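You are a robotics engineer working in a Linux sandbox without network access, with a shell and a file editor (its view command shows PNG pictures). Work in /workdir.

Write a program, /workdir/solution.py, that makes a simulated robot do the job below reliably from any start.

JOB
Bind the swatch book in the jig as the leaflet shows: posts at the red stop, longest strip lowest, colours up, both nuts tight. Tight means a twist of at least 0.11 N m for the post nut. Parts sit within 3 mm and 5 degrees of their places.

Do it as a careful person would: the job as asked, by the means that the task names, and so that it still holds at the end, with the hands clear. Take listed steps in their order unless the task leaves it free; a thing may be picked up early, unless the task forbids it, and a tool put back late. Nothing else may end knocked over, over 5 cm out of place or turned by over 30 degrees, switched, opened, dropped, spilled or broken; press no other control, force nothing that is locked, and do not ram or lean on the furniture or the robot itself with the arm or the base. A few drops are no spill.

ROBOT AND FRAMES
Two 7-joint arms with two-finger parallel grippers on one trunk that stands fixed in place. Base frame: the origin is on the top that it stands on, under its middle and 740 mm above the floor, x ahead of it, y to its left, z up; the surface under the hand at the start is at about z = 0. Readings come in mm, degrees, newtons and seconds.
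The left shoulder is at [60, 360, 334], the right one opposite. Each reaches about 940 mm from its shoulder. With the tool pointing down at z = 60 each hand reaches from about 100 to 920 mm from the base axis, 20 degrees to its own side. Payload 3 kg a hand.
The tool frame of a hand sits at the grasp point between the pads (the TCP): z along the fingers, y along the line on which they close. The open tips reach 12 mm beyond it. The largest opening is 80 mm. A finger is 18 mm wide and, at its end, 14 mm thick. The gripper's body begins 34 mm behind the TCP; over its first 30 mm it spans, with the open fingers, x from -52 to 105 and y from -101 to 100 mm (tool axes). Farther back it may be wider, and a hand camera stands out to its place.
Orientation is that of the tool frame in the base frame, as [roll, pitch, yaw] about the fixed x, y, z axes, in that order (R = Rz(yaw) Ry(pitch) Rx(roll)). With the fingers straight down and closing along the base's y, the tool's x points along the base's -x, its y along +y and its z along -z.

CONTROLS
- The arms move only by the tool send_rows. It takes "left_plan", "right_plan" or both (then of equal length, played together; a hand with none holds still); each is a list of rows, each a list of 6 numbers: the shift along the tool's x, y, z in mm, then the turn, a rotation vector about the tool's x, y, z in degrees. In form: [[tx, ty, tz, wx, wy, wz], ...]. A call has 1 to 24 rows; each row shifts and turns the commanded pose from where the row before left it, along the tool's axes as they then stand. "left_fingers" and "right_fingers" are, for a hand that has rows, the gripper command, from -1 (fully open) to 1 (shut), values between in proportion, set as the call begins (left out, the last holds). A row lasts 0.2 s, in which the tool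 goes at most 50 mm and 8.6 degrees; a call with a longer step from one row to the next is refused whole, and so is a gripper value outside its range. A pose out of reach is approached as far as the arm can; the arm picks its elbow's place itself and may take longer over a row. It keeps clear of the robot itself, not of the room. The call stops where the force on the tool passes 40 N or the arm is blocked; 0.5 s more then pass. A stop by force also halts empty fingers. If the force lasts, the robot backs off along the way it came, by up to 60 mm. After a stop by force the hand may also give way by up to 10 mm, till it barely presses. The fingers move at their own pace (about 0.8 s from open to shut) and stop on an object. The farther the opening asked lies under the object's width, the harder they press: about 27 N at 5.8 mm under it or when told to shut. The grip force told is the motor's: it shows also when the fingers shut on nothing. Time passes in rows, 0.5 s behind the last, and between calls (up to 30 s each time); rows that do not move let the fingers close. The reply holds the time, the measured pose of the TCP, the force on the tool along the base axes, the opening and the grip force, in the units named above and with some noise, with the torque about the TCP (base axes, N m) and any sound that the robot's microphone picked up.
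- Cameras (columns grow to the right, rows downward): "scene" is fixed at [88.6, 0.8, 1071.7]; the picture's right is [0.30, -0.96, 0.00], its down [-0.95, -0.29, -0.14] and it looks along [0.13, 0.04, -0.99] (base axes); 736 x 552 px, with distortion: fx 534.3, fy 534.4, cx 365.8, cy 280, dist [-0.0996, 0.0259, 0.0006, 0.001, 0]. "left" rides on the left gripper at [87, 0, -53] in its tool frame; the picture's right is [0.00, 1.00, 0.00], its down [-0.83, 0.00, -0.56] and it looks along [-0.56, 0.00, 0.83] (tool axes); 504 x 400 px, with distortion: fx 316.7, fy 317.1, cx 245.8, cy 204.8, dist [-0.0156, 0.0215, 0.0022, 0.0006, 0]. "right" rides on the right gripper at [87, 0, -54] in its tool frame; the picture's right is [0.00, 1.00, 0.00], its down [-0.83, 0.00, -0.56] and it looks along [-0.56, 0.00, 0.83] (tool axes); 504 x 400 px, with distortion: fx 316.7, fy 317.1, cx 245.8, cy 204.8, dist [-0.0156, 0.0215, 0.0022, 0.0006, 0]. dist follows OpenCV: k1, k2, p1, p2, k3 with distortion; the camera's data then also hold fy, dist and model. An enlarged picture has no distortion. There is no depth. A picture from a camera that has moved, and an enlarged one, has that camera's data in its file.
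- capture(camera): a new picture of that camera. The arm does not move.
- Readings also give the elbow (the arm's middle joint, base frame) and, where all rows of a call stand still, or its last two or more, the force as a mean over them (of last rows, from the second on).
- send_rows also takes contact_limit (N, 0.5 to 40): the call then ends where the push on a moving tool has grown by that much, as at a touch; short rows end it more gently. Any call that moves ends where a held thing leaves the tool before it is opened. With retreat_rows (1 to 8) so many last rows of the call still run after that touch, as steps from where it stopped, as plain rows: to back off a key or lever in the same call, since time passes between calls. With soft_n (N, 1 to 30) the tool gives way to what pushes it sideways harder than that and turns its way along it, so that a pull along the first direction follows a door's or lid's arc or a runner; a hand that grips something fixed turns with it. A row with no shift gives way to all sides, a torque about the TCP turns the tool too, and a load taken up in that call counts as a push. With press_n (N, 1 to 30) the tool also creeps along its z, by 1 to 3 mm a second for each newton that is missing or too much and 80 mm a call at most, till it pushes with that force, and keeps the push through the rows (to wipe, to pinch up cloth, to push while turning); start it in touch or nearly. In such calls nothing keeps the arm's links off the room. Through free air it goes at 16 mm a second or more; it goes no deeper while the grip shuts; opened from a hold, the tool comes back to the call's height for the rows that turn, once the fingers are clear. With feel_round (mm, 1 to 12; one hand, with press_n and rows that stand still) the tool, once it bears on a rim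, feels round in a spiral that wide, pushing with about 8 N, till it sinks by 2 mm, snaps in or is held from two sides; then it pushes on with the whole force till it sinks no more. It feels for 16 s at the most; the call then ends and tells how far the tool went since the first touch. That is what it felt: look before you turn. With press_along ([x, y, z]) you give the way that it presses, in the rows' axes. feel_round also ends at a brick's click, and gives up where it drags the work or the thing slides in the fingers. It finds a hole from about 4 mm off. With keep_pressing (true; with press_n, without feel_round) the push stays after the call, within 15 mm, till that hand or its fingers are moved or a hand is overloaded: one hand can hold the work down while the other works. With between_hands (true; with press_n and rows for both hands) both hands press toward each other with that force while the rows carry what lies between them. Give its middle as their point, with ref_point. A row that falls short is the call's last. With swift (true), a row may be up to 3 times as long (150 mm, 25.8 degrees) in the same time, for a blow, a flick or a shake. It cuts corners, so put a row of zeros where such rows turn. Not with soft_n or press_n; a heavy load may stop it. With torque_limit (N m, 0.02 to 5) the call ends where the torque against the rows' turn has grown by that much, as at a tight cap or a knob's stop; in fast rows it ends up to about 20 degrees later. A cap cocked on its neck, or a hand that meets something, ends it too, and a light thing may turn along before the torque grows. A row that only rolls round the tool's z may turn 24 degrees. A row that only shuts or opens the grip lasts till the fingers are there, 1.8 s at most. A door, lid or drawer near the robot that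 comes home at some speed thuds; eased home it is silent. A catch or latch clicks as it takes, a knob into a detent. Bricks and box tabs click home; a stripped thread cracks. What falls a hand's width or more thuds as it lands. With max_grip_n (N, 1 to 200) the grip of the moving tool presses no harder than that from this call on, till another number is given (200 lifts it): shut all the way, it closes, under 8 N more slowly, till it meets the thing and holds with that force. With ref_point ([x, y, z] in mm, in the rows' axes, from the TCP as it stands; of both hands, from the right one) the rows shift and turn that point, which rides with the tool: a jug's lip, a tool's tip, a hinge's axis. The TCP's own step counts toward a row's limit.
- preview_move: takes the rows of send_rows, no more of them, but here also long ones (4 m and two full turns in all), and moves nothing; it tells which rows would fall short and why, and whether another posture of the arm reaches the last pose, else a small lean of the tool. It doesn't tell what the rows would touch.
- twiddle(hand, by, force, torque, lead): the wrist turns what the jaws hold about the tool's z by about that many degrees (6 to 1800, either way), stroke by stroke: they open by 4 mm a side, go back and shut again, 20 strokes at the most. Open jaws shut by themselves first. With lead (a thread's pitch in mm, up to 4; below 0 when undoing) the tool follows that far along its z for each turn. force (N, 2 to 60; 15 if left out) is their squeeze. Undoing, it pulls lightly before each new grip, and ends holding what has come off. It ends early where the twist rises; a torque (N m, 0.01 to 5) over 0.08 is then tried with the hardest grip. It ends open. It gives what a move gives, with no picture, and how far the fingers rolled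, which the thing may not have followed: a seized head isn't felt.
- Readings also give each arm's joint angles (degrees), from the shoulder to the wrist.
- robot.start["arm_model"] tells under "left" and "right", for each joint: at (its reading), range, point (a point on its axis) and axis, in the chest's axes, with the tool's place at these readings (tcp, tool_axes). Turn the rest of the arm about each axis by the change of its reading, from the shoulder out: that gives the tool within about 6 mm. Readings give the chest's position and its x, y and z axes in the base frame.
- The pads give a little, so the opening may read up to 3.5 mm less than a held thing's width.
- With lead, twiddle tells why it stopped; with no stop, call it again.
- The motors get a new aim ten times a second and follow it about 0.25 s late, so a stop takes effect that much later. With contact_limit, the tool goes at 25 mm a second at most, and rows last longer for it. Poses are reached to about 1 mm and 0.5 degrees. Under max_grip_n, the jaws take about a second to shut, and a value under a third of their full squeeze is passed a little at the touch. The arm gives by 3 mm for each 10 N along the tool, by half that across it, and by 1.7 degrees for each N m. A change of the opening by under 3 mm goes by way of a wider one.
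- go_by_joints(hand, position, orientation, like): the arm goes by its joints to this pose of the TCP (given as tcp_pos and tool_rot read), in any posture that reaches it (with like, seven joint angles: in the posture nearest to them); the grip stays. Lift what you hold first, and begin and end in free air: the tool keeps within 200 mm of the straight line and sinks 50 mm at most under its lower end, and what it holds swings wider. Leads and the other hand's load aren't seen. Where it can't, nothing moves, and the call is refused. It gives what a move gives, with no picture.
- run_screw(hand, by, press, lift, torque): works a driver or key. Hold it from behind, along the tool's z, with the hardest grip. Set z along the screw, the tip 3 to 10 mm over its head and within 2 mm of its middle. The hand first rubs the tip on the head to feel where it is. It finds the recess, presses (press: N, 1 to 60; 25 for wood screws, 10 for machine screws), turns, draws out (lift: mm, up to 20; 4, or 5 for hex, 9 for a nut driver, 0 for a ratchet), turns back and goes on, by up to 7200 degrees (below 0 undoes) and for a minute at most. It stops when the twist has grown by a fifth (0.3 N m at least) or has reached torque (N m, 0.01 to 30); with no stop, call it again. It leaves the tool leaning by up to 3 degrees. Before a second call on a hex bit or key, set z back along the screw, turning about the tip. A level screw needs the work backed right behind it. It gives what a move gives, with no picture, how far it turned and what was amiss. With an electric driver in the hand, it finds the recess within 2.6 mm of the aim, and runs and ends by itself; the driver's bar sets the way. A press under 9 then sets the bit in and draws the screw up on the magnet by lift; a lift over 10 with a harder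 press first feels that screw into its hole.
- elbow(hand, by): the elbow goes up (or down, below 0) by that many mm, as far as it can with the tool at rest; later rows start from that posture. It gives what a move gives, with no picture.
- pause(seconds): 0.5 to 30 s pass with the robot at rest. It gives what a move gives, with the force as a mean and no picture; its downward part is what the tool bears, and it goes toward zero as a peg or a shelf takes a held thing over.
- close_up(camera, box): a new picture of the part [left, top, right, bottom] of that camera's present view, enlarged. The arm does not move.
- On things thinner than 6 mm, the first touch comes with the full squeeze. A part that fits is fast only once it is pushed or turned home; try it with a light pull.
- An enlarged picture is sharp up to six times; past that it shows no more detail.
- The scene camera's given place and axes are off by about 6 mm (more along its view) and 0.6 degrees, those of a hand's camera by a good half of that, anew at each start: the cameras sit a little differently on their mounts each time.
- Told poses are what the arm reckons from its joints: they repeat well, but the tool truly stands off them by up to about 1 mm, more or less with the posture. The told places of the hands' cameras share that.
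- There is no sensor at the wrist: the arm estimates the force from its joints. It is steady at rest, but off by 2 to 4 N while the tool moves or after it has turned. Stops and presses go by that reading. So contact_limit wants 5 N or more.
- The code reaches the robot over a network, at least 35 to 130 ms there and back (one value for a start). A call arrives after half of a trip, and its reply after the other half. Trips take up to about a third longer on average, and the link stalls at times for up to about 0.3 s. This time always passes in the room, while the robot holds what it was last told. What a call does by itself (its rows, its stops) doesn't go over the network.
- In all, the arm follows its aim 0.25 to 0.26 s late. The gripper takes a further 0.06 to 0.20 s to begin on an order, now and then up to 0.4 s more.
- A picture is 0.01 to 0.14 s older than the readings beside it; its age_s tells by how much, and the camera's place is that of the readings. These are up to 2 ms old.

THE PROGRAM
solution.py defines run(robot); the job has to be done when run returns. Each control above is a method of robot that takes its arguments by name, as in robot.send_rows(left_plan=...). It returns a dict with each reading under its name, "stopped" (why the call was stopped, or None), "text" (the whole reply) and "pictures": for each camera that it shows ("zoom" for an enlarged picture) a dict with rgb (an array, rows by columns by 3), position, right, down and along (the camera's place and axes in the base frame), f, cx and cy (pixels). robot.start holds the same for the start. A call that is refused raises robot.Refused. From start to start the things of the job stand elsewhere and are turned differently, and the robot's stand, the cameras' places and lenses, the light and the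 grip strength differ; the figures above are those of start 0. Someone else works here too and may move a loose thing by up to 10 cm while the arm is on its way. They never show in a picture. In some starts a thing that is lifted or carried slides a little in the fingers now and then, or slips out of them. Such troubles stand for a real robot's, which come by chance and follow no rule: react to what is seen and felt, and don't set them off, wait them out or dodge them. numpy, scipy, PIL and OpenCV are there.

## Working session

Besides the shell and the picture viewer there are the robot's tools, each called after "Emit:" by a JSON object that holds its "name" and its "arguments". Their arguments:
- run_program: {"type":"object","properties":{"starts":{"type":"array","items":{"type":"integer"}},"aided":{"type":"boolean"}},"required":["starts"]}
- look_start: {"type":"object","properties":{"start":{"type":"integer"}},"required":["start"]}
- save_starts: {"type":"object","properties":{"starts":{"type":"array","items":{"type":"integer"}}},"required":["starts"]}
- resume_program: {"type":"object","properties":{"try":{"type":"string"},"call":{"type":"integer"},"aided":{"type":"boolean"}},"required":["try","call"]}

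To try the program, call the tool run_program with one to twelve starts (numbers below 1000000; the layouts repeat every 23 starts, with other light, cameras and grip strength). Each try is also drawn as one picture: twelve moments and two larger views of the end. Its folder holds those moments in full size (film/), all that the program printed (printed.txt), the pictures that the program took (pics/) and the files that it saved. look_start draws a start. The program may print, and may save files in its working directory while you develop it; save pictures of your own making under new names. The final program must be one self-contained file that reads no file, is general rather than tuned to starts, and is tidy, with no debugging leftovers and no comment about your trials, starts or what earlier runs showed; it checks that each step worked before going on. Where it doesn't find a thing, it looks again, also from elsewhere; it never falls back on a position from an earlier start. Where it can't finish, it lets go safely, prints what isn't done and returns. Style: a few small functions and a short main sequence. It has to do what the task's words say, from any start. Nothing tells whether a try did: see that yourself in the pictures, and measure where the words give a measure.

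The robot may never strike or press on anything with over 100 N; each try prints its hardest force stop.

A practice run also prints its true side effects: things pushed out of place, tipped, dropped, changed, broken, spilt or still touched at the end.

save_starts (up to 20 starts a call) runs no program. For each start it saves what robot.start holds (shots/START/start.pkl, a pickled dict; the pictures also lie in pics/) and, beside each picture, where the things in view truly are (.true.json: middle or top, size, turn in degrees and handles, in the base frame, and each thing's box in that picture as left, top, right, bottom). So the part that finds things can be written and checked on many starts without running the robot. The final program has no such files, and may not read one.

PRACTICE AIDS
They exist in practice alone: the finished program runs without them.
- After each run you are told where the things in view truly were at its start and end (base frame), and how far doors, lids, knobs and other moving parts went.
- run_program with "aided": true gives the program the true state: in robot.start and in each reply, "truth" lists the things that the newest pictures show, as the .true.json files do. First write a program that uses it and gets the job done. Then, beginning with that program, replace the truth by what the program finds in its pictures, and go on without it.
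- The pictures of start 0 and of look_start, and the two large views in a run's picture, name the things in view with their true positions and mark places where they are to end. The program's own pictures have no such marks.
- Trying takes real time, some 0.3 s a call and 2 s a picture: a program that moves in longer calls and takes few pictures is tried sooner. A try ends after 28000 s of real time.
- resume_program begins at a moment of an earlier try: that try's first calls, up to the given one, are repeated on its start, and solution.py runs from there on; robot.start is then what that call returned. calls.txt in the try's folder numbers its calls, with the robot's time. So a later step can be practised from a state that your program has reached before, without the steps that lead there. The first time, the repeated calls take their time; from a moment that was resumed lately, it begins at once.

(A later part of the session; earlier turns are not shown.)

View /tmp/a.png

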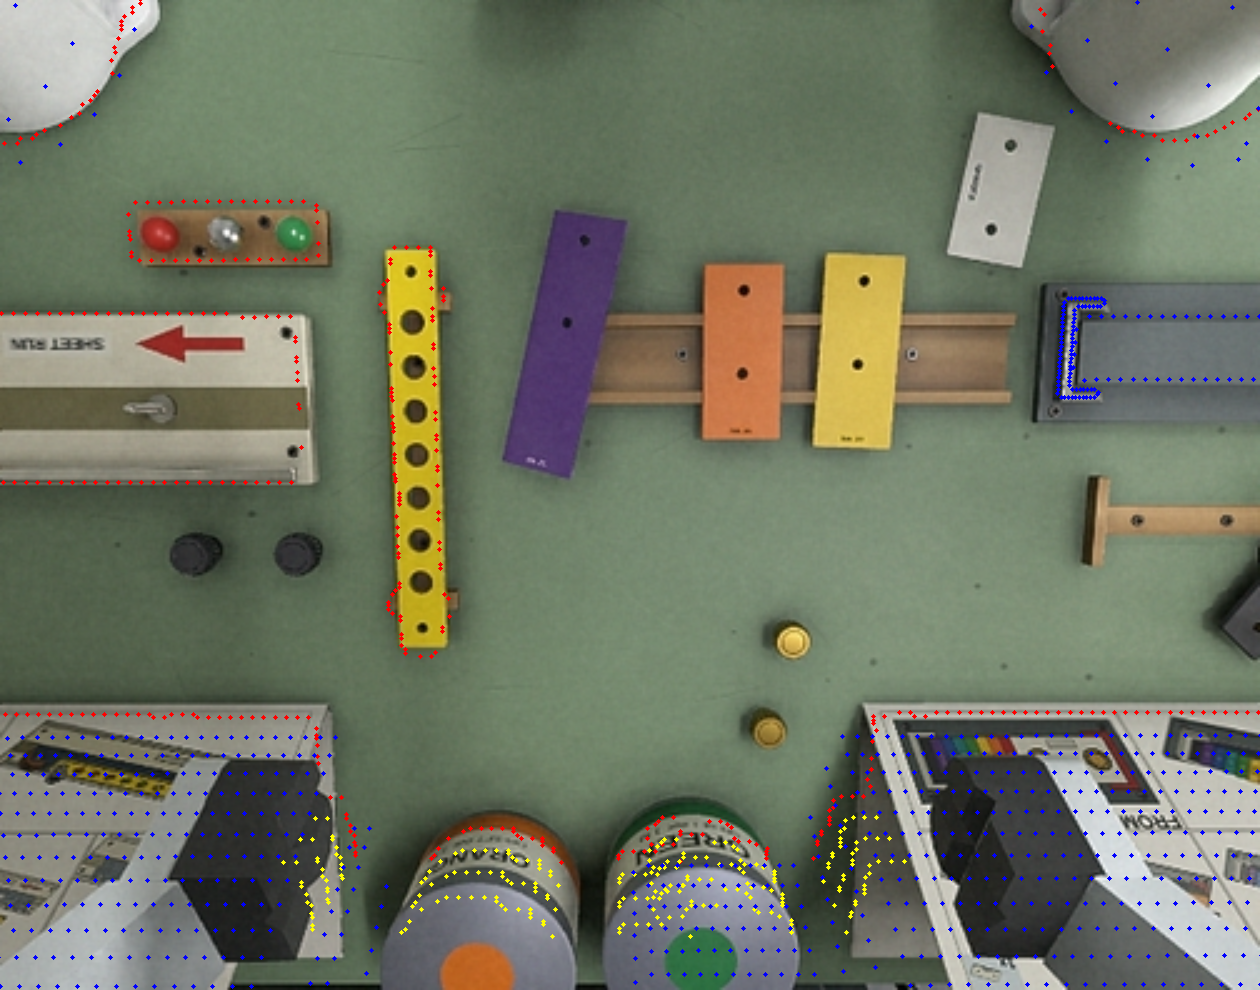

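Emit:
{"name": "run_program", "arguments": {"starts": [20,21,22,61,42,32]}}

```text
start 20: the program ran to its end; ended at 1319 s after 574 calls; force stops 0; side effects: none; picture: runs/035_start20/film.png
truly, at the start (base frame, mm): back cover middle [383.0, 638.0, 19.0], turned -97.0 degrees; colour strip middle [277.0, -7.0, 12.0], turned 8.0 degrees; colour strip middle [356.0, 800.0, 9.0], turned -6.0 degrees; colour strip middle [276.0, 631.0, 14.0], turned 0.0 degrees; colour strip middle [270.0, 700.0, 14.0], turned 0.0 degrees; colour strip middle [270.0, 175.0, 14.0], turned 0.0 degrees; colour strip middle [270.0, 100.0, 14.0], turned 0.0 degrees; colour strip middle [150.0, 534.0, 2.0], turned -37.0 degrees; front cover middle [301.0, 244.0, 14.0], turned 0.0 degrees; post nut middle [405.0, 286.0, 12.0], turned -88.0 degrees; post nut middle [391.0, 160.0, 12.0], turned 57.0 degrees; green ink can middle [635.0, 70.0, 46.0], turned -87.0 degrees; orange ink can middle [645.0, -65.0, 46.0], turned -80.0 degrees; leaflet middle [585.0, 366.0, 133.0], turned -87.0 degrees; thumb nut middle [400.0, -190.0, 13.0], turned 180.0 degrees; keeper bar middle [335.0, -110.0, 15.0], turned 0.0 degrees
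truly, at the end (base frame, mm): back cover middle [270.0, 400.0, 35.0], turned -90.0 degrees; colour strip middle [269.0, 406.0, 21.0], turned -91.0 degrees; colour strip middle [270.0, 411.0, 24.0], turned -90.0 degrees; colour strip middle [269.0, 417.0, 27.0], turned -91.0 degrees; colour strip middle [269.0, 422.0, 30.0], turned -90.0 degrees; colour strip middle [270.0, 428.0, 33.0], turned -90.0 degrees; colour strip middle [270.0, 433.0, 36.0], turned -90.0 degrees; colour strip middle [270.0, 439.0, 39.0], turned -90.0 degrees; front cover middle [270.0, 444.0, 42.0], turned -90.0 degrees; post nut middle [270.0, 472.0, 55.0], turned 38.0 degrees; post nut middle [270.0, 420.0, 55.0], turned 176.0 degrees; rubber wheel middle [403.0, -591.0, 22.0], turned -90.0 degrees; brush wheel middle [403.0, -511.0, 22.0], turned -90.0 degrees
The swatch book is bound.

start 21: the program ran to its end; ended at 1255 s after 636 calls; force stops 0; side effects: none; picture: runs/035_start21/film.png
truly, at the start (base frame, mm): back cover middle [392.0, 454.0, 31.0], turned -115.0 degrees; colour strip middle [355.0, 32.0, 9.0], turned 0.0 degrees; colour strip middle [200.0, 792.0, 9.0], turned 1.0 degrees; colour strip middle [242.0, 628.0, 13.0], turned 0.0 degrees; colour strip middle [270.0, 700.0, 14.0], turned 0.0 degrees; colour strip middle [270.0, 175.0, 14.0], turned 0.0 degrees; colour strip middle [270.0, 100.0, 14.0], turned 0.0 degrees; colour strip middle [187.0, 525.0, 2.0], turned 31.0 degrees; front cover middle [270.0, 250.0, 14.0], turned 0.0 degrees; post nut middle [361.0, 239.0, 12.0], turned 14.0 degrees; post nut middle [445.0, 134.0, 12.0], turned 13.0 degrees; green ink can middle [635.0, 70.0, 46.0], turned -87.0 degrees; orange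 ink can middle [645.0, -65.0, 46.0], turned -80.0 degrees; thumb nut middle [400.0, -190.0, 13.0], turned 180.0 degrees; keeper bar middle [335.0, -110.0, 15.0], turned 0.0 degrees
truly, at the end (base frame, mm): back cover middle [269.0, 401.0, 35.0], turned -90.0 degrees; colour strip middle [269.0, 406.0, 22.0], turned -90.0 degrees; colour strip middle [270.0, 411.0, 25.0], turned -90.0 degrees; colour strip middle [269.0, 417.0, 28.0], turned -90.0 degrees; colour strip middle [269.0, 423.0, 31.0], turned -90.0 degrees; colour strip middle [270.0, 428.0, 34.0], turned -90.0 degrees; colour strip middle [269.0, 434.0, 37.0], turned -90.0 degrees; colour strip middle [324.0, 466.0, 14.0], turned -73.0 degrees; front cover middle [270.0, 250.0, 14.0], turned 0.0 degrees; post nut middle [361.0, 239.0, 12.0], turned 14.0 degrees; post nut middle [445.0, 134.0, 12.0], turned 13.0 degrees; rubber wheel middle [403.0, -591.0, 22.0], turned -90.0 degrees; brush wheel middle [403.0, -511.0, 22.0], turned -90.0 degrees
Stopped at: red strip (I could not bring it to its place). Not done: red strip, front cover, first nut, second nut, tightening the nuts.

start 22: the program ran to its end; ended at 1230 s after 513 calls; force stops 0; side effects: none; picture: runs/035_start22/film.png
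truly, at the start (base frame, mm): back cover middle [403.0, 428.0, 27.0], turned 150.0 degrees; colour strip middle [254.0, 8.0, 14.0], turned 0.0 degrees; colour strip middle [163.0, 799.0, 2.0], turned 1.0 degrees; colour strip middle [272.0, 634.0, 14.0], turned 0.0 degrees; colour strip middle [265.0, 704.0, 14.0], turned 4.0 degrees; colour strip middle [270.0, 175.0, 14.0], turned 0.0 degrees; colour strip middle [264.0, 105.0, 14.0], turned 0.0 degrees; colour strip middle [270.0, 550.0, 14.0], turned 0.0 degrees; front cover middle [270.0, 253.0, 14.0], turned -1.0 degrees; post nut middle [442.0, 307.0, 12.0], turned -25.0 degrees; post nut middle [407.0, 170.0, 12.0], turned 114.0 degrees; green ink can middle [635.0, 70.0, 46.0], turned -87.0 degrees; orange ink can middle [645.0, -65.0, 46.0], turned -80.0 degrees; keeper bar middle [335.0, -110.0, 15.0], turned 0.0 degrees; leaflet middle [606.0, 411.0, 133.0], turned -91.0 degrees
truly, at the end (base frame, mm): back cover middle [270.0, 400.0, 35.0], turned -89.0 degrees; colour strip middle [270.0, 406.0, 21.0], turned -89.0 degrees; colour strip middle [270.0, 412.0, 24.0], turned -88.0 degrees; colour strip middle [270.0, 417.0, 27.0], turned -89.0 degrees; colour strip middle [270.0, 423.0, 30.0], turned -89.0 degrees; colour strip middle [270.0, 427.0, 33.0], turned -89.0 degrees; colour strip middle [270.0, 433.0, 36.0], turned -89.0 degrees; colour strip middle [269.0, 439.0, 39.0], turned -90.0 degrees; front cover middle [269.0, 445.0, 42.0], turned -90.0 degrees; post nut middle [269.0, 472.0, 55.0], turned 132.0 degrees; post nut middle [270.0, 420.0, 55.0], turned 89.0 degrees; rubber wheel middle [403.0, -591.0, 22.0], turned -90.0 degrees; brush wheel middle [403.0, -511.0, 22.0], turned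 -90.0 degrees
The swatch book is bound.

start 61: the program ran to its end; ended at 1273 s after 540 calls; force stops 0; side effects: none; picture: runs/035_start61/film.png
truly, at the start (base frame, mm): back cover middle [396.0, 497.0, 25.0], turned 143.0 degrees; colour strip middle [265.0, -15.0, 10.0], turned -13.0 degrees; colour strip middle [182.0, 771.0, 8.0], turned -4.0 degrees; colour strip middle [268.0, 622.0, 14.0], turned -1.0 degrees; colour strip middle [267.0, 698.0, 14.0], turned -1.0 degrees; colour strip middle [270.0, 174.0, 14.0], turned -2.0 degrees; colour strip middle [270.0, 100.0, 14.0], turned 0.0 degrees; colour strip middle [260.0, 554.0, 14.0], turned 0.0 degrees; front cover middle [168.0, 264.0, 2.0], turned -10.0 degrees; post nut middle [459.0, 136.0, 12.0], turned -70.0 degrees; post nut middle [521.0, 122.0, 12.0], turned -31.0 degrees; green ink can middle [635.0, 70.0, 46.0], turned -87.0 degrees; orange ink can middle [645.0, -65.0, 46.0], turned -80.0 degrees; leaflet middle [604.0, 400.0, 133.0], turned -90.0 degrees; keeper bar middle [335.0, -110.0, 15.0], turned 0.0 degrees; thumb nut middle [400.0, -190.0, 13.0], turned -180.0 degrees
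truly, at the end (base frame, mm): back cover middle [270.0, 400.0, 35.0], turned -90.0 degrees; colour strip middle [270.0, 406.0, 21.0], turned -90.0 degrees; colour strip middle [270.0, 411.0, 24.0], turned -90.0 degrees; colour strip middle [269.0, 417.0, 27.0], turned -90.0 degrees; colour strip middle [269.0, 422.0, 30.0], turned -90.0 degrees; colour strip middle [269.0, 428.0, 33.0], turned -90.0 degrees; colour strip middle [269.0, 434.0, 36.0], turned -90.0 degrees; colour strip middle [270.0, 439.0, 39.0], turned -90.0 degrees; front cover middle [269.0, 445.0, 42.0], turned -90.0 degrees; post nut middle [269.0, 472.0, 55.0], turned -95.0 degrees; post nut middle [270.0, 420.0, 55.0], turned 89.0 degrees; rubber wheel middle [403.0, -591.0, 22.0], turned -90.0 degrees; brush wheel middle [403.0, -511.0, 22.0], turned -90.0 degrees
The swatch book is bound.

start 42: the program ran to its end; ended at 1026 s after 433 calls; force stops 1, the hardest at 40 N; side effects: none; picture: runs/035_start42/film.png
truly, at the start (base frame, mm): back cover middle [366.0, 123.0, 26.0], turned -122.0 degrees; colour strip middle [259.0, -405.0, 12.0], turned 6.0 degrees; colour strip middle [276.0, 403.0, 13.0], turned 3.0 degrees; colour strip middle [270.0, 225.0, 14.0], turned 0.0 degrees; colour strip middle [265.0, 300.0, 14.0], turned -2.0 degrees; colour strip middle [270.0, -225.0, 14.0], turned 0.0 degrees; colour strip middle [265.0, -319.0, 14.0], turned 3.0 degrees; colour strip middle [270.0, 150.0, 14.0], turned 0.0 degrees; front cover middle [150.0, -146.0, 2.0], turned -4.0 degrees; post nut middle [441.0, -316.0, 12.0], turned 115.0 degrees; post nut middle [384.0, -187.0, 12.0], turned -64.0 degrees; leaflet middle [563.0, 47.0, 133.0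], turned -94.0 degrees; green ink can middle [635.0, -330.0, 46.0], turned -87.0 degrees; orange ink can middle [645.0, -465.0, 46.0], turned -80.0 degrees
truly, at the end (base frame, mm): back cover middle [270.0, 1.0, 35.0], turned -90.0 degrees; colour strip middle [270.0, 6.0, 22.0], turned -90.0 degrees; colour strip middle [270.0, 12.0, 24.0], turned -90.0 degrees; colour strip middle [270.0, 18.0, 27.0], turned -90.0 degrees; colour strip middle [270.0, 23.0, 30.0], turned -90.0 degrees; colour strip middle [270.0, 29.0, 33.0], turned -90.0 degrees; colour strip middle [270.0, 34.0, 36.0], turned -90.0 degrees; colour strip middle [270.0, 39.0, 39.0], turned -90.0 degrees; front cover middle [270.0, 45.0, 42.0], turned -90.0 degrees; post nut middle [270.0, 73.0, 55.0], turned -35.0 degrees; post nut middle [270.0, 21.0, 55.0], turned 36.0 degrees; plastic ball middle [197.0, -667.0, 16.0], turned -90.0 degrees; steel ball middle [197.0, -625.0, 16.0], turned -90.0 degrees; thumb nut middle [400.0, -658.0, 13.0], turned -180.0 degrees; thumb nut middle [400.0, -590.0, 13.0], turned -180.0 degrees; keeper bar middle [335.0, -510.0, 15.0], turned 0.0 degrees
truly, parts that move: emergency stop slides from 0 (shut) to 8 (open) mm: 0 at the start, 0 to 0 on the way, 0 at the end
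The swatch book is bound.

start 32: the program ran to its end; ended at 138 s after 58 calls; force stops 0; side effects: none; picture: runs/035_start32/film.png
truly, at the start (base frame, mm): back cover middle [353.0, 261.0, 28.0], turned -60.0 degrees; colour strip middle [182.0, -58.0, 12.0], turned 11.0 degrees; colour strip middle [181.0, 735.0, 12.0], turned 3.0 degrees; colour strip middle [220.0, 575.0, 14.0], turned 0.0 degrees; colour strip middle [216.0, 644.0, 14.0], turned -2.0 degrees; colour strip middle [216.0, 131.0, 14.0], turned -2.0 degrees; colour strip middle [220.0, 50.0, 14.0], turned 0.0 degrees; colour strip middle [220.0, 500.0, 14.0], turned 0.0 degrees; post nut middle [330.0, 130.0, 12.0], turned 137.0 degrees; post nut middle [444.0, 116.0, 12.0], turned 131.0 degrees; green ink can middle [585.0, 20.0, 46.0], turned -87.0 degrees; orange ink can middle [595.0, -115.0, 46.0], turned -80.0 degrees; leaflet middle [562.0, 361.0, 133.0], turned -90.0 degrees; keeper bar middle [285.0, -160.0, 15.0], turned 0.0 degrees; thumb nut middle [350.0, -240.0, 13.0], turned 180.0 degrees
truly, at the end (base frame, mm): back cover middle [220.0, 351.0, 35.0], turned -90.0 degrees; colour strip middle [182.0, -58.0, 12.0], turned 11.0 degrees; colour strip middle [181.0, 735.0, 12.0], turned 3.0 degrees; colour strip middle [220.0, 575.0, 14.0], turned 0.0 degrees; colour strip middle [216.0, 644.0, 14.0], turned -2.0 degrees; colour strip middle [216.0, 131.0, 14.0], turned -2.0 degrees; colour strip middle [220.0, 50.0, 14.0], turned 0.0 degrees; colour strip middle [220.0, 500.0, 14.0], turned 0.0 degrees; front cover middle [83.0, 243.0, 2.0], turned 6.0 degrees; post nut middle [330.0, 130.0, 12.0], turned 137.0 degrees; post nut middle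 [444.0, 116.0, 12.0], turned 131.0 degrees; rubber wheel middle [353.0, -641.0, 22.0], turned -90.0 degrees; brush wheel middle [353.0, -561.0, 22.0], turned -90.0 degrees; leaflet middle [554.0, -440.0, 133.0], turned -90.0 degrees
Stopped at: purple strip (no hand has room over its place). Not done: purple strip, blue strip, teal strip, green strip, yellow strip, orange strip, red strip, front cover, first nut, second nut, tightening the nuts.
```

```bash
cd /workdir; cp -r src dev/src_035; python dev/sm.py 035_start{20,21,22,61,42,32}
```

```text
035_start20 | bac@0:l0,l-1 pur@73:l0 blu@107:l0 tea@142:l0 gre@176:l0,setdown195,l0 yel@229:l1 ora@274:l0 red@312:l1 fro@343:l1,STOP363,LOST364,l0 fir@399:l0,T2177 sec@480:l0,T2171,T2,T1 | end 574 61.64
035_start21 | bac@0:l0 pur@54:l0 blu@89:l0 tea@123:l-1 gre@150:l0 yel@185:l1,STOP210,LOST210,l1 ora@241:l1 red@280:l-1,STOP298,LOST298,l0,STOP322,LOST322,make_room326,make_room347,make_room370,make_room396,make_room418,make_room441,make_room467.. | end 636 141.5
035_start22 | bac@0:l0 pur@54:l0 blu@89:l0 tea@124:l-1 gre@151:l-1 yel@176:l1 ora@221:l0 red@259:l-1 fro@286:l-1,STOP302,LOST304,l0 fir@337:l0,T2162 sec@418:l0,T2199,T2,T2 | end 513 54.78
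035_start61 | bac@0:l0 pur@48:lay_flat66,l0!,l0 blu@98:l0 tea@132:l-1 gre@165:l0 yel@199:l1 ora@244:l0 red@283:l-1 fro@310:l-1,setdown326,l-1 fir@365:l0,T2162 sec@446:l0,T2188,T2,T2 | end 540 59.30
035_start42 | bac@0:r0 pur@39:lay_flat56,r1!,r1!,r1 blu@98:l1!,l1!,lay_flat142,l1!,l1 tea@167:l-1 gre@199:l-1 yel@224:r-1 ora@267:r1 red@303:r0 fro@328:STOP341,r-1 fir@363:r0,T2162 sec@393:r0,T2194,T2,T2 | end 433 60.95
035_start32 | bac@0:l-1,short34,short37,short40 pur@54: | end 58 26.61
```

View /workdir/runs/035_start21/film.png

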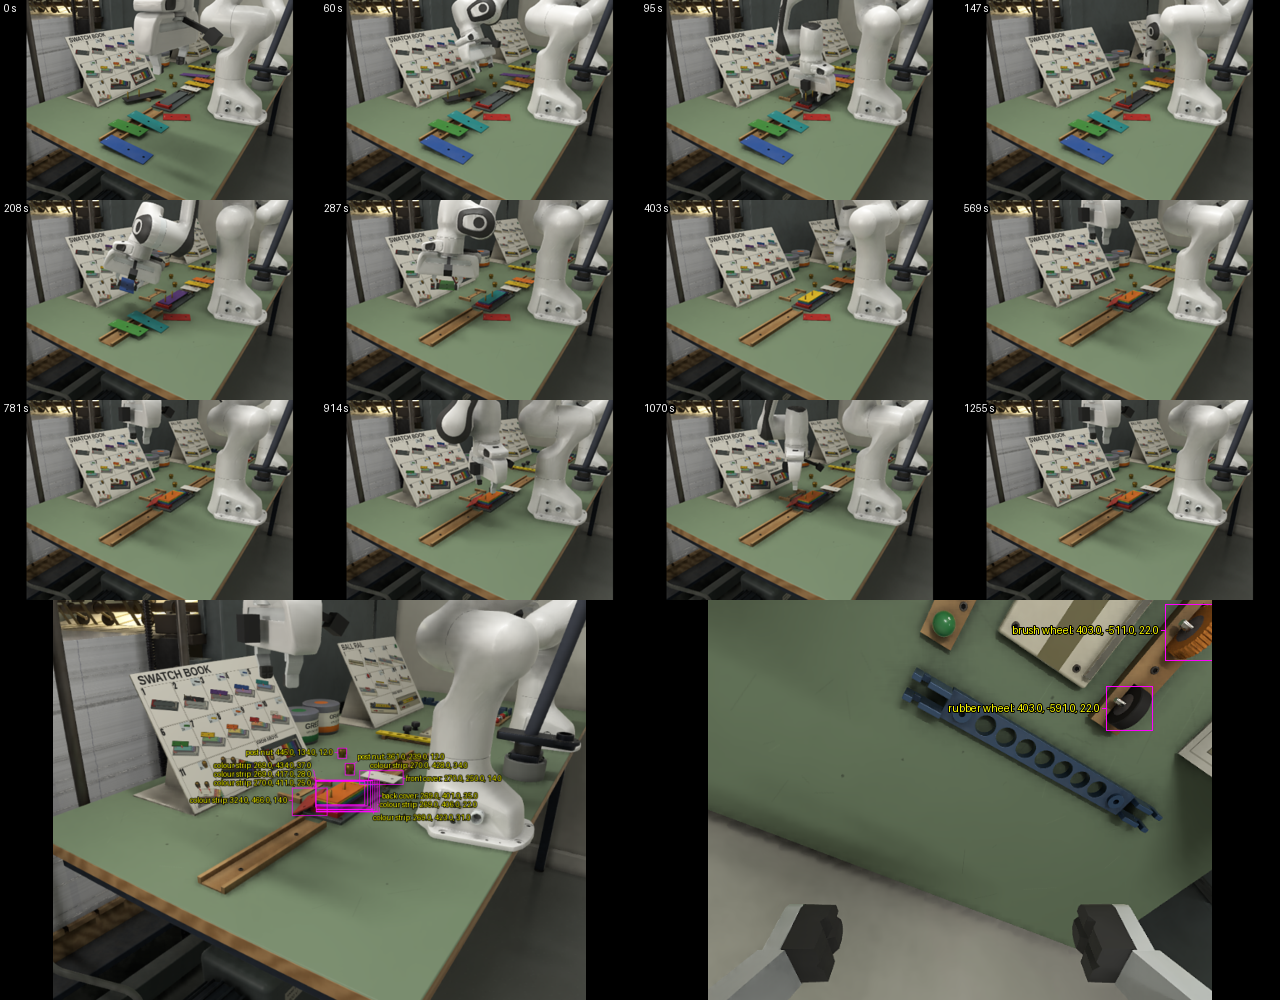

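```bash
cd /workdir; ls runs | tail -20; wc -l src/*.py; cat dev/lg.sh; dev/lg.sh 035_start21 290 400 200
```

```text
026_start15
027_start15
028_start15
029_start16
030_start17
031_start17
032_start17
033_start18
033_start19
033_start35
033_start38
033_start39
033_start40
034_start40
035_start20
035_start21
035_start22
035_start32
035_start42
035_start61
  132 src/a_head.py
  364 src/b_vision.py
  203 src/c_arm.py
  177 src/d_bench.py
  224 src/e_plan.py
  326 src/f_task.py
 1426 total
#!/bin/bash
# lg.sh rundir from to [width] [exclude-regex]: log lines by call number, compacted
awk -v a=$2 -v b=$3 '{n=substr($1,2)+0; if(n>=a&&n<=b)print}' /workdir/runs/$1/log.txt | grep -vE "${5:-ease<}" | sed -E "s/^\[([0-9]+) [0-9]+s\]/\1/; s/the commanded pose now lies[^\"']*//; s/the force on the tool changed by as much as was asked/LIMIT/; s/, / /g; s/ +/ /g; s/\[ /[/g; s/<bind//; s/'s line as far along as the tool got//; s/(right|left) hand out of reach approached as far as the arm can/SHORT/; s/(<[a-z_]+)(<[a-z_]+)+/\1/; s/'contact_limit': /cl/; s/'stops so far[^']*'//; s/ F \[[^]]*\]//; s/go_by_joints it found no way there; nothing moved/gj noway/" | cut -c1-${4:-220}
290 fingers<pick l [187.4 523.5 12.3] [179.7 -0.5 31.1] w 48.6 q [-71 20 2 160 -141 0 -76] 
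291 pick<fetch l [187.6 523.3 41.8] [179.6 -0.4 31.1] w 48.6 q [-52 13 -16 163 -136 -6 -81] 
292 FIT in_hand red strip view 292 [187.36 522.96 32.05 -149.11 0.59] q 0.91 moved [0.3 0.68 -0.7 0.22 -0.06 0.02]
292 >> pick left-1 red strip -> [-0.45 0.1 9.75 0.2 179.57]
293 glide<change_posture l [220.1 553.3 125.7] [-180.0 0.0 128.3] w 48.6 q [27 20 -90 156 -138 -31 27] 
294 swing<change_posture l [291.1 574.2 100.5] [168.9 0.9 126.8] w 48.6 q [12 14 -72 158 -111 -20 3] 
295 swing<change_posture l [329.0 610.9 100.8] [163.8 -3.3 128.5] w 48.6 q [-4 9 -53 159 -86 -9 -21] 
296 swing<change_posture l [329.9 642.1 111.6] [166.2 -7.3 130.0] w 48.6 q [-16 3 -39 162 -54 2 -52] 
297 swing<change_posture l [309.1 649.6 123.9] [173.1 -6.7 129.6] w 48.6 q [-33 -3 -20 163 -28 13 -77] 
298 swing<change_posture l [286.0 628.3 134.8] [179.9 -0.2 127.2] w 0.0 q [-50 -9 0 165 0 24 -102] ['heard: thud' 'stopped (left hand): the held thing left the tool; the commanded pose is now the meas
298 >> look_at_book left0 red strip -> None
299 lift<deliver l [286.0 628.3 134.7] [179.9 -0.2 127.2] w 80.0 q [-50 -9 0 165 0 24 -102] 
300 FIT sight red strip view 300 [268.51 442.39 37.98 -89.73 1.79] q 0.00 moved [3.41 0.73 -2.04 -2.77 -0.41 -179.51]
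300 FIT find_part red strip view 300 [283.91 628.59 14.52 -52.84 0.56] q 0.99 moved [1.52 0.24 5.52 0.71 0.5 -178.84]
300 FIT find_part red strip view 300 [283.79 628.75 14.98 -52.85 0.65] q 0.99 moved [-1.77 -0.31 -3.02 0.88 0.49 -178.85]
300 FIT find_part red strip view 300 [283.66 628.94 15.53 -52.85 0.8 ] q 0.97 moved [-10.55 0.05 -13.47 1.15 0.51 -178.85]
300 >> choose red strip -> (15.8 left0 (49.5 180 0 3 50.0 4.2))
301 glide<travel l [283.7 628.8 93.1] [179.7 0.6 -67.6] w 80.0 q [-60 0 9 165 -3 15 64] 
302 glide<travel l [283.5 628.8 88.8] [179.7 0.6 -52.7] w 80.0 q [-59 1 9 165 -3 14 80] 
303 FIT sight red strip view 303 [284.27 628.1 14.43 -52.59 0.67] q 1.00 moved [0.61 -0.01 -0.08 0.17 -1.12 0.26]
303 >> choose red strip -> (14.5 left0 (41.5 180 0 3 50.0 4.5))
304 pick<fetch l [288.4 622.0 51.8] [179.6 -0.7 -52.8] w 56.0 q [-61 10 10 163 -8 7 84] 
305 FIT sight red strip view 305 [284.21 628.14 14.45 -52.67 0.47] q 0.98 moved [-0.08 -0.02 0.02 0.04 0.2 -0.09]
310 pick<fetch l [289.1 621.8 24.4] [-180.0 -0.6 -52.8] w 56.0 q [-56 17 3 162 -12 2 86] {cl8} 
311 fingers<pick l [289.1 621.8 24.4] [-180.0 -0.6 -52.8] w 48.6 q [-56 17 3 162 -12 2 86] 
312 pick<fetch l [288.2 621.9 54.5] [-180.0 -0.6 -52.8] w 48.6 q [-61 9 10 164 -7 7 83] 
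313 FIT in_hand red strip view 313 [282.74 628.73 44. -52.94 0.47] q 0.76 moved [-0.73 -0.15 -0.54 0.48 0.18 -0.27]
313 >> pick left0 red strip -> [-8.85 0.22 10.4 -179.85 179.5 ]
314 glide<change_posture l [286.3 628.9 131.1] [-180.0 0.2 142.5] w 48.6 q [-54 -8 5 165 2 23 -89] 
315 glide<change_posture l [286.1 629.6 134.8] [-179.9 0.2 127.4] w 48.6 q [-52 -9 2 165 1 24 -104] 
316 swing<change_posture l [310.5 649.2 134.1] [173.7 -6.7 129.9] w 48.6 q [-39 -5 -12 163 -24 16 -79] 
317 swing<change_posture l [336.8 648.0 130.0] [166.1 -8.0 130.7] w 48.6 q [-44 -1 -10 162 -47 6 -57] 
318 swing<change_posture l [350.7 624.6 122.0] [161.5 -4.8 129.7] w 48.6 q [-16 2 -39 160 -73 -2 -32] 
319 swing<change_posture l [337.5 591.1 113.3] [162.2 -0.3 127.7] w 48.6 q [-1 6 -56 158 -98 -10 -8] 
320 swing<change_posture l [291.9 561.1 110.8] [169.2 2.8 127.0] w 48.6 q [14 11 -72 156 -123 -20 16] 
321 swing<change_posture l [219.4 553.1 125.8] [-180.0 -0.1 128.9] w 48.6 q [24 14 -85 154 -149 -28 41] 
322 glide<travel l [303.7 453.6 99.7] [179.3 -0.4 100.8] w 0.0 q [35 16 -67 154 -142 -24 35] ['stopped in row 8 (left hand): the held thing left the tool; the commanded pose is now the measured one'] 
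322 >> look_at_book left-1 red strip -> None
323 lift<deliver l [303.4 454.2 99.5] [179.3 -0.4 100.9] w 80.0 q [35 16 -67 154 -142 -24 35] 
324 FIT sight red strip view 324 [269.08 439.9 38.45 89.92 0.69] q 0.77 moved [0.92 0.14 -1.56 -0.2 -0.66 0.13]
324 FIT find_part red strip view 324 [324.55 465.01 13.83 106.13 31.26] q 0.98 moved [1.75 -2.72 4.83 31.26 -0.32 -1.77]
324 >> choose red strip -> (inf None None)
325 glide<travel l [324.4 464.9 89.3] [-179.9 0.3 31.2] w 80.0 q [12 16 -41 147 -152 -24 -22] 
326 FIT sight red strip view 326 [324.19 465.31 14.76 106.21 31.29] q 0.99 moved [0.4 -0.25 -0.91 0.03 -0.19 0.07]
326 >> choose red strip -> (inf None None)
326 >> clearing red strip -> (None None)
326 >> make_room red strip -> False
327 glide<change_posture l [219.8 553.0 125.6] [179.6 -0.2 128.8] w 80.0 q [26 15 -86 155 -147 -28 39] 
328 swing<change_posture l [346.0 624.1 119.2] [161.7 -5.0 129.7] w 80.0 q [-10 3 -45 160 -76 -2 -30] 
329 swing<change_posture l [286.1 629.4 134.7] [179.8 -0.2 127.2] w 80.0 q [-50 -9 0 165 0 24 -102] 
330 glide<travel l [359.9 640.8 439.8] [-179.5 -27.0 179.5] w 80.0 q [-58 -14 20 116 -12 99 -39] 
332 glide<travel l [360.4 329.7 439.5] [179.8 -27.1 -179.8] w 80.0 q [-45 -37 37 128 14 110 -17] 
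334 glide<travel l [240.6 672.3 299.4] [-179.7 0.1 -120.0] w 80.0 q [-75 -32 15 154 10 58 -8] 
335 glide<travel r [348.2 -49.4 425.8] [-179.9 -24.3 174.0] w 80.0 q [29 -14 8 119 18 93 41] 
336 glide<travel r [360.3 18.9 440.1] [-180.0 -27.0 -179.8] w 80.0 q [32 -2 12 104 19 98 42] 
338 glide<travel r [358.7 -289.3 440.0] [-180.0 -27.0 -179.8] w 80.0 q [20 -28 -8 128 2 106 14] 
339 FIT find_part red strip view 331 [321.8 462.43 9.69 105.76 29.67] q 0.99 moved [-0.63 -1.69 0.69 29.67 0.53 -1.89]
339 FIT find_part red strip view 333 [322.04 465.82 9.51 105.74 28.63] q 0.92 moved [0.9 0.28 0.51 28.58 1.72 3.87]
339 >> choose red strip -> (inf None None)
340 glide<travel r [238.0 -670.9 299.7] [-179.9 0.1 119.7] w 80.0 q [-20 -40 -38 154 -27 63 22] 
341 glide<change_posture l [285.1 628.9 134.8] [179.8 0.0 -116.9] w 80.0 q [-74 -10 26 165 10 24 6] 
342 swing<change_posture l [272.4 683.8 123.6] [-173.8 18.8 -117.6] w 80.0 q [-86 2 43 159 81 -1 -64] 
343 swing<change_posture l [222.1 550.6 125.5] [179.9 0.3 -118.8] w 80.0 q [-126 15 86 155 146 -28 -127] 
344 glide<travel l [321.9 462.6 90.8] [-180.0 0.0 -149.2] w 80.0 q [-78 25 68 152 127 -29 -111] 
345 swing<straighten l [322.0 462.6 91.1] [-180.0 0.1 -149.3] w 80.0 q [-68 19 57 150 140 -25 -124] 
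346 swing<straighten l [321.6 462.5 90.5] [-180.0 -0.2 -149.4] w 80.0 q [-56 16 42 147 153 -23 -139] 
347 FIT sight red strip view 347 [324.84 464.85 14.69 105.98 31.93] q 0.97 moved [1.49 -3.65 0.86 2.27 -0.66 0.21]
347 >> choose red strip -> (inf None None)
347 >> clearing red strip -> (None None)
347 >> make_room red strip -> False
348 glide<change_posture l [222.0 549.9 125.7] [179.8 0.1 -118.5] w 80.0 q [-114 8 70 152 163 -26 -147] 
349 swing<change_posture l [222.0 683.7 128.5] [178.1 19.9 -117.5] w 80.0 q [-92 3 46 155 114 -10 -100] 
350 swing<change_posture l [289.1 695.4 145.1] [-171.6 16.5 -118.2] w 80.0 q [-74 -4 26 161 54 7 -40] 
351 swing<change_posture l [286.0 628.8 135.1] [-180.0 0.3 -116.8] w 80.0 q [-51 -9 1 165 0 24 13] 
352 glide<travel l [331.1 761.6 379.2] [-179.6 -42.3 179.5] w 80.0 q [-44 5 0 106 -28 101 -41] 
354 glide<travel l [329.7 459.7 379.5] [179.8 -41.9 -179.9] w 80.0 q [-31 -22 16 133 -7 108 -18] 
356 glide<travel l [331.0 159.7 380.4] [-179.7 -42.0 179.7] w 80.0 q [-17 -19 38 126 23 110 15] 
358 glide<travel l [238.0 671.8 300.9] [179.9 0.1 -120.0] w 80.0 q [-58 -32 -2 155 -2 57 1] 
359 glide<travel r [329.8 -139.9 381.3] [179.7 -42.2 -179.7] w 80.0 q [28 -13 -1 126 19 105 26] 
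361 glide<travel r [329.2 -440.0 380.5] [-179.9 -41.9 -180.0] w 80.0 q [14 -23 -22 133 -11 111 -3] 
362 FIT find_part red strip view 353 [322.53 459.26 8.02 105.81 1.7 ] q 0.69 moved [-1.49 -2.17 -0.98 -1.3 -1.1 -2.18]
362 FIT find_part red strip view 353 [315.12 480.1 8.04 105.03 10.34] q 0.61 moved [-2.37 0.39 -0.96 -9.64 -3.73 3.32]
362 FIT find_part red strip view 355 [322.46 463.64 12.02 106.41 28.78] q 0.77 moved [0.33 -2.7 3.02 28.77 -0.72 -1.64]
362 >> choose red strip -> (inf None None)
363 glide<travel r [239.8 -671.7 300.3] [179.8 0.0 119.7] w 80.0 q [-19 -40 -40 153 -27 63 23] 
364 glide<change_posture l [287.3 628.4 135.5] [180.0 -0.1 -116.9] w 80.0 q [-53 -9 3 165 1 24 12] 
365 swing<change_posture l [271.9 690.2 122.5] [-174.5 18.5 -117.8] w 80.0 q [-72 2 27 159 77 -1 -61] 
366 swing<change_posture l [221.8 550.9 125.8] [180.0 0.0 -118.7] w 80.0 q [-126 16 86 155 145 -29 -127] 
367 glide<travel l [322.7 463.2 89.3] [-179.9 0.0 -148.7] w 80.0 q [-77 25 68 152 127 -29 -110] 
368 swing<straighten l [322.6 463.0 89.6] [180.0 0.1 -148.7] w 80.0 q [-68 19 57 149 139 -25 -123] 
369 swing<straighten l [322.8 463.1 89.3] [179.9 0.2 -148.7] w 80.0 q [-56 16 42 147 152 -23 -137] 
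370 FIT sight red strip view 370 [324.59 465.12 14.6 106.14 31.89] q 0.95 moved [0.82 -2.3 0.91 3.11 0.38 -0.24]
370 >> choose red strip -> (inf None None)
370 >> clearing red strip -> (None None)
370 >> make_room red strip -> False
371 glide<change_posture l [221.8 550.8 125.3] [-179.9 -0.2 -118.8] w 80.0 q [-112 8 67 152 164 -26 -150] 
372 swing<change_posture l [218.8 685.6 128.7] [177.7 19.9 -118.0] w 80.0 q [-90 3 42 155 115 -10 -102] 
373 swing<change_posture l [287.4 697.1 145.0] [-171.1 16.9 -118.0] w 80.0 q [-73 -3 25 161 57 7 -43] 
374 swing<change_posture l [285.7 629.7 134.5] [179.9 -0.2 -117.1] w 80.0 q [-51 -9 1 165 0 24 13] 
375 glide<travel l [239.3 670.9 300.2] [-179.9 0.4 -119.9] w 80.0 q [-54 -32 -6 155 -4 57 3] 
376 glide<travel r [429.9 -419.0 328.9] [179.9 -22.0 -179.8] w 80.0 q [17 -18 -23 134 -8 85 -1] 
378 glide<travel r [430.4 -180.3 329.4] [-180.0 -22.0 -180.0] w 80.0 q [28 -11 -6 129 7 82 20] 
380 glide<travel r [429.5 59.7 329.7] [-179.9 -22.0 -179.9] w 80.0 q [38 12 6 102 14 83 40] 
382 glide<travel r [253.8 -642.2 301.7] [179.9 -1.3 122.7] w 80.0 q [-14 -44 -39 155 -28 66 26] 
383 glide<travel r [237.7 -671.2 300.9] [-179.9 0.1 119.7] w 80.0 q [-16 -42 -42 153 -30 64 25] 
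384 glide<travel l [430.1 299.0 331.0] [-179.9 -22.2 179.8] w 80.0 q [-19 -18 25 133 9 85 1] 
386 glide<travel l [429.8 540.9 329.6] [-179.9 -21.8 -179.7] w 80.0 q [-31 -11 8 129 -7 82 -21] 
388 glide<travel l [430.5 780.1 330.1] [180.0 -22.1 179.8] w 80.0 q [-40 12 -4 102 -14 83 -40] 
389 FIT find_part red strip view 385 [322.29 468.05 9.07 105.68 30.47] q 0.94 moved [0.58 0.09 0.07 30.43 1.5 3.73]
389 FIT find_part red strip view 387 [320.93 464.24 9.68 107.29 9.63] q 0.83 moved [1.36 -1.42 0.68 -9.28 2.58 -0.92]
389 >> choose red strip -> (inf None None)
390 glide<change_posture l [286.2 629.0 135.0] [-179.8 0.1 -117.0] w 80.0 q [-48 -9 -2 165 0 24 13] 
391 swing<change_posture l [269.2 692.1 121.8] [-174.8 18.3 -118.1] w 80.0 q [-72 2 27 159 75 -1 -60] 
392 swing<change_posture l [222.4 550.6 125.7] [179.8 0.0 -118.6] w 80.0 q [-125 16 86 155 145 -29 -126] 
393 glide<travel l [322.1 468.2 90.2] [179.9 0.3 -179.4] w 80.0 q [-79 25 70 152 125 -30 -140] 
394 swing<straighten l [321.9 468.0 89.8] [179.8 0.3 -179.5] w 80.0 q [-70 20 59 150 137 -26 -152] 
395 swing<straighten l [322.3 468.6 90.2] [179.6 0.4 -179.6] w 80.0 q [-57 16 43 148 151 -23 -168] 
396 FIT sight red strip view 396 [325.08 465.25 14.5 106.14 31.86] q 0.96 moved [-3.45 -2.24 -0.03 1.4 -0.23 0.41]
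396 >> choose red strip -> (inf None None)
396 >> clearing red strip -> (None None)
396 >> make_room red strip -> False
397 glide<change_posture l [221.8 550.3 125.5] [180.0 -0.1 -118.6] w 80.0 q [-115 8 71 152 162 -26 -146] 
398 swing<change_posture l [223.1 683.4 126.5] [178.3 19.8 -117.5] w 80.0 q [-90 2 44 157 106 -9 -91] 
399 swing<change_posture l [288.9 694.6 143.2] [-171.3 16.6 -118.3] w 80.0 q [-76 -3 28 161 56 7 -42] 
400 swing<change_posture l [286.0 629.6 134.9] [-179.9 0.2 -117.2] w 80.0 q [-50 -9 0 165 0 24 13] 
```

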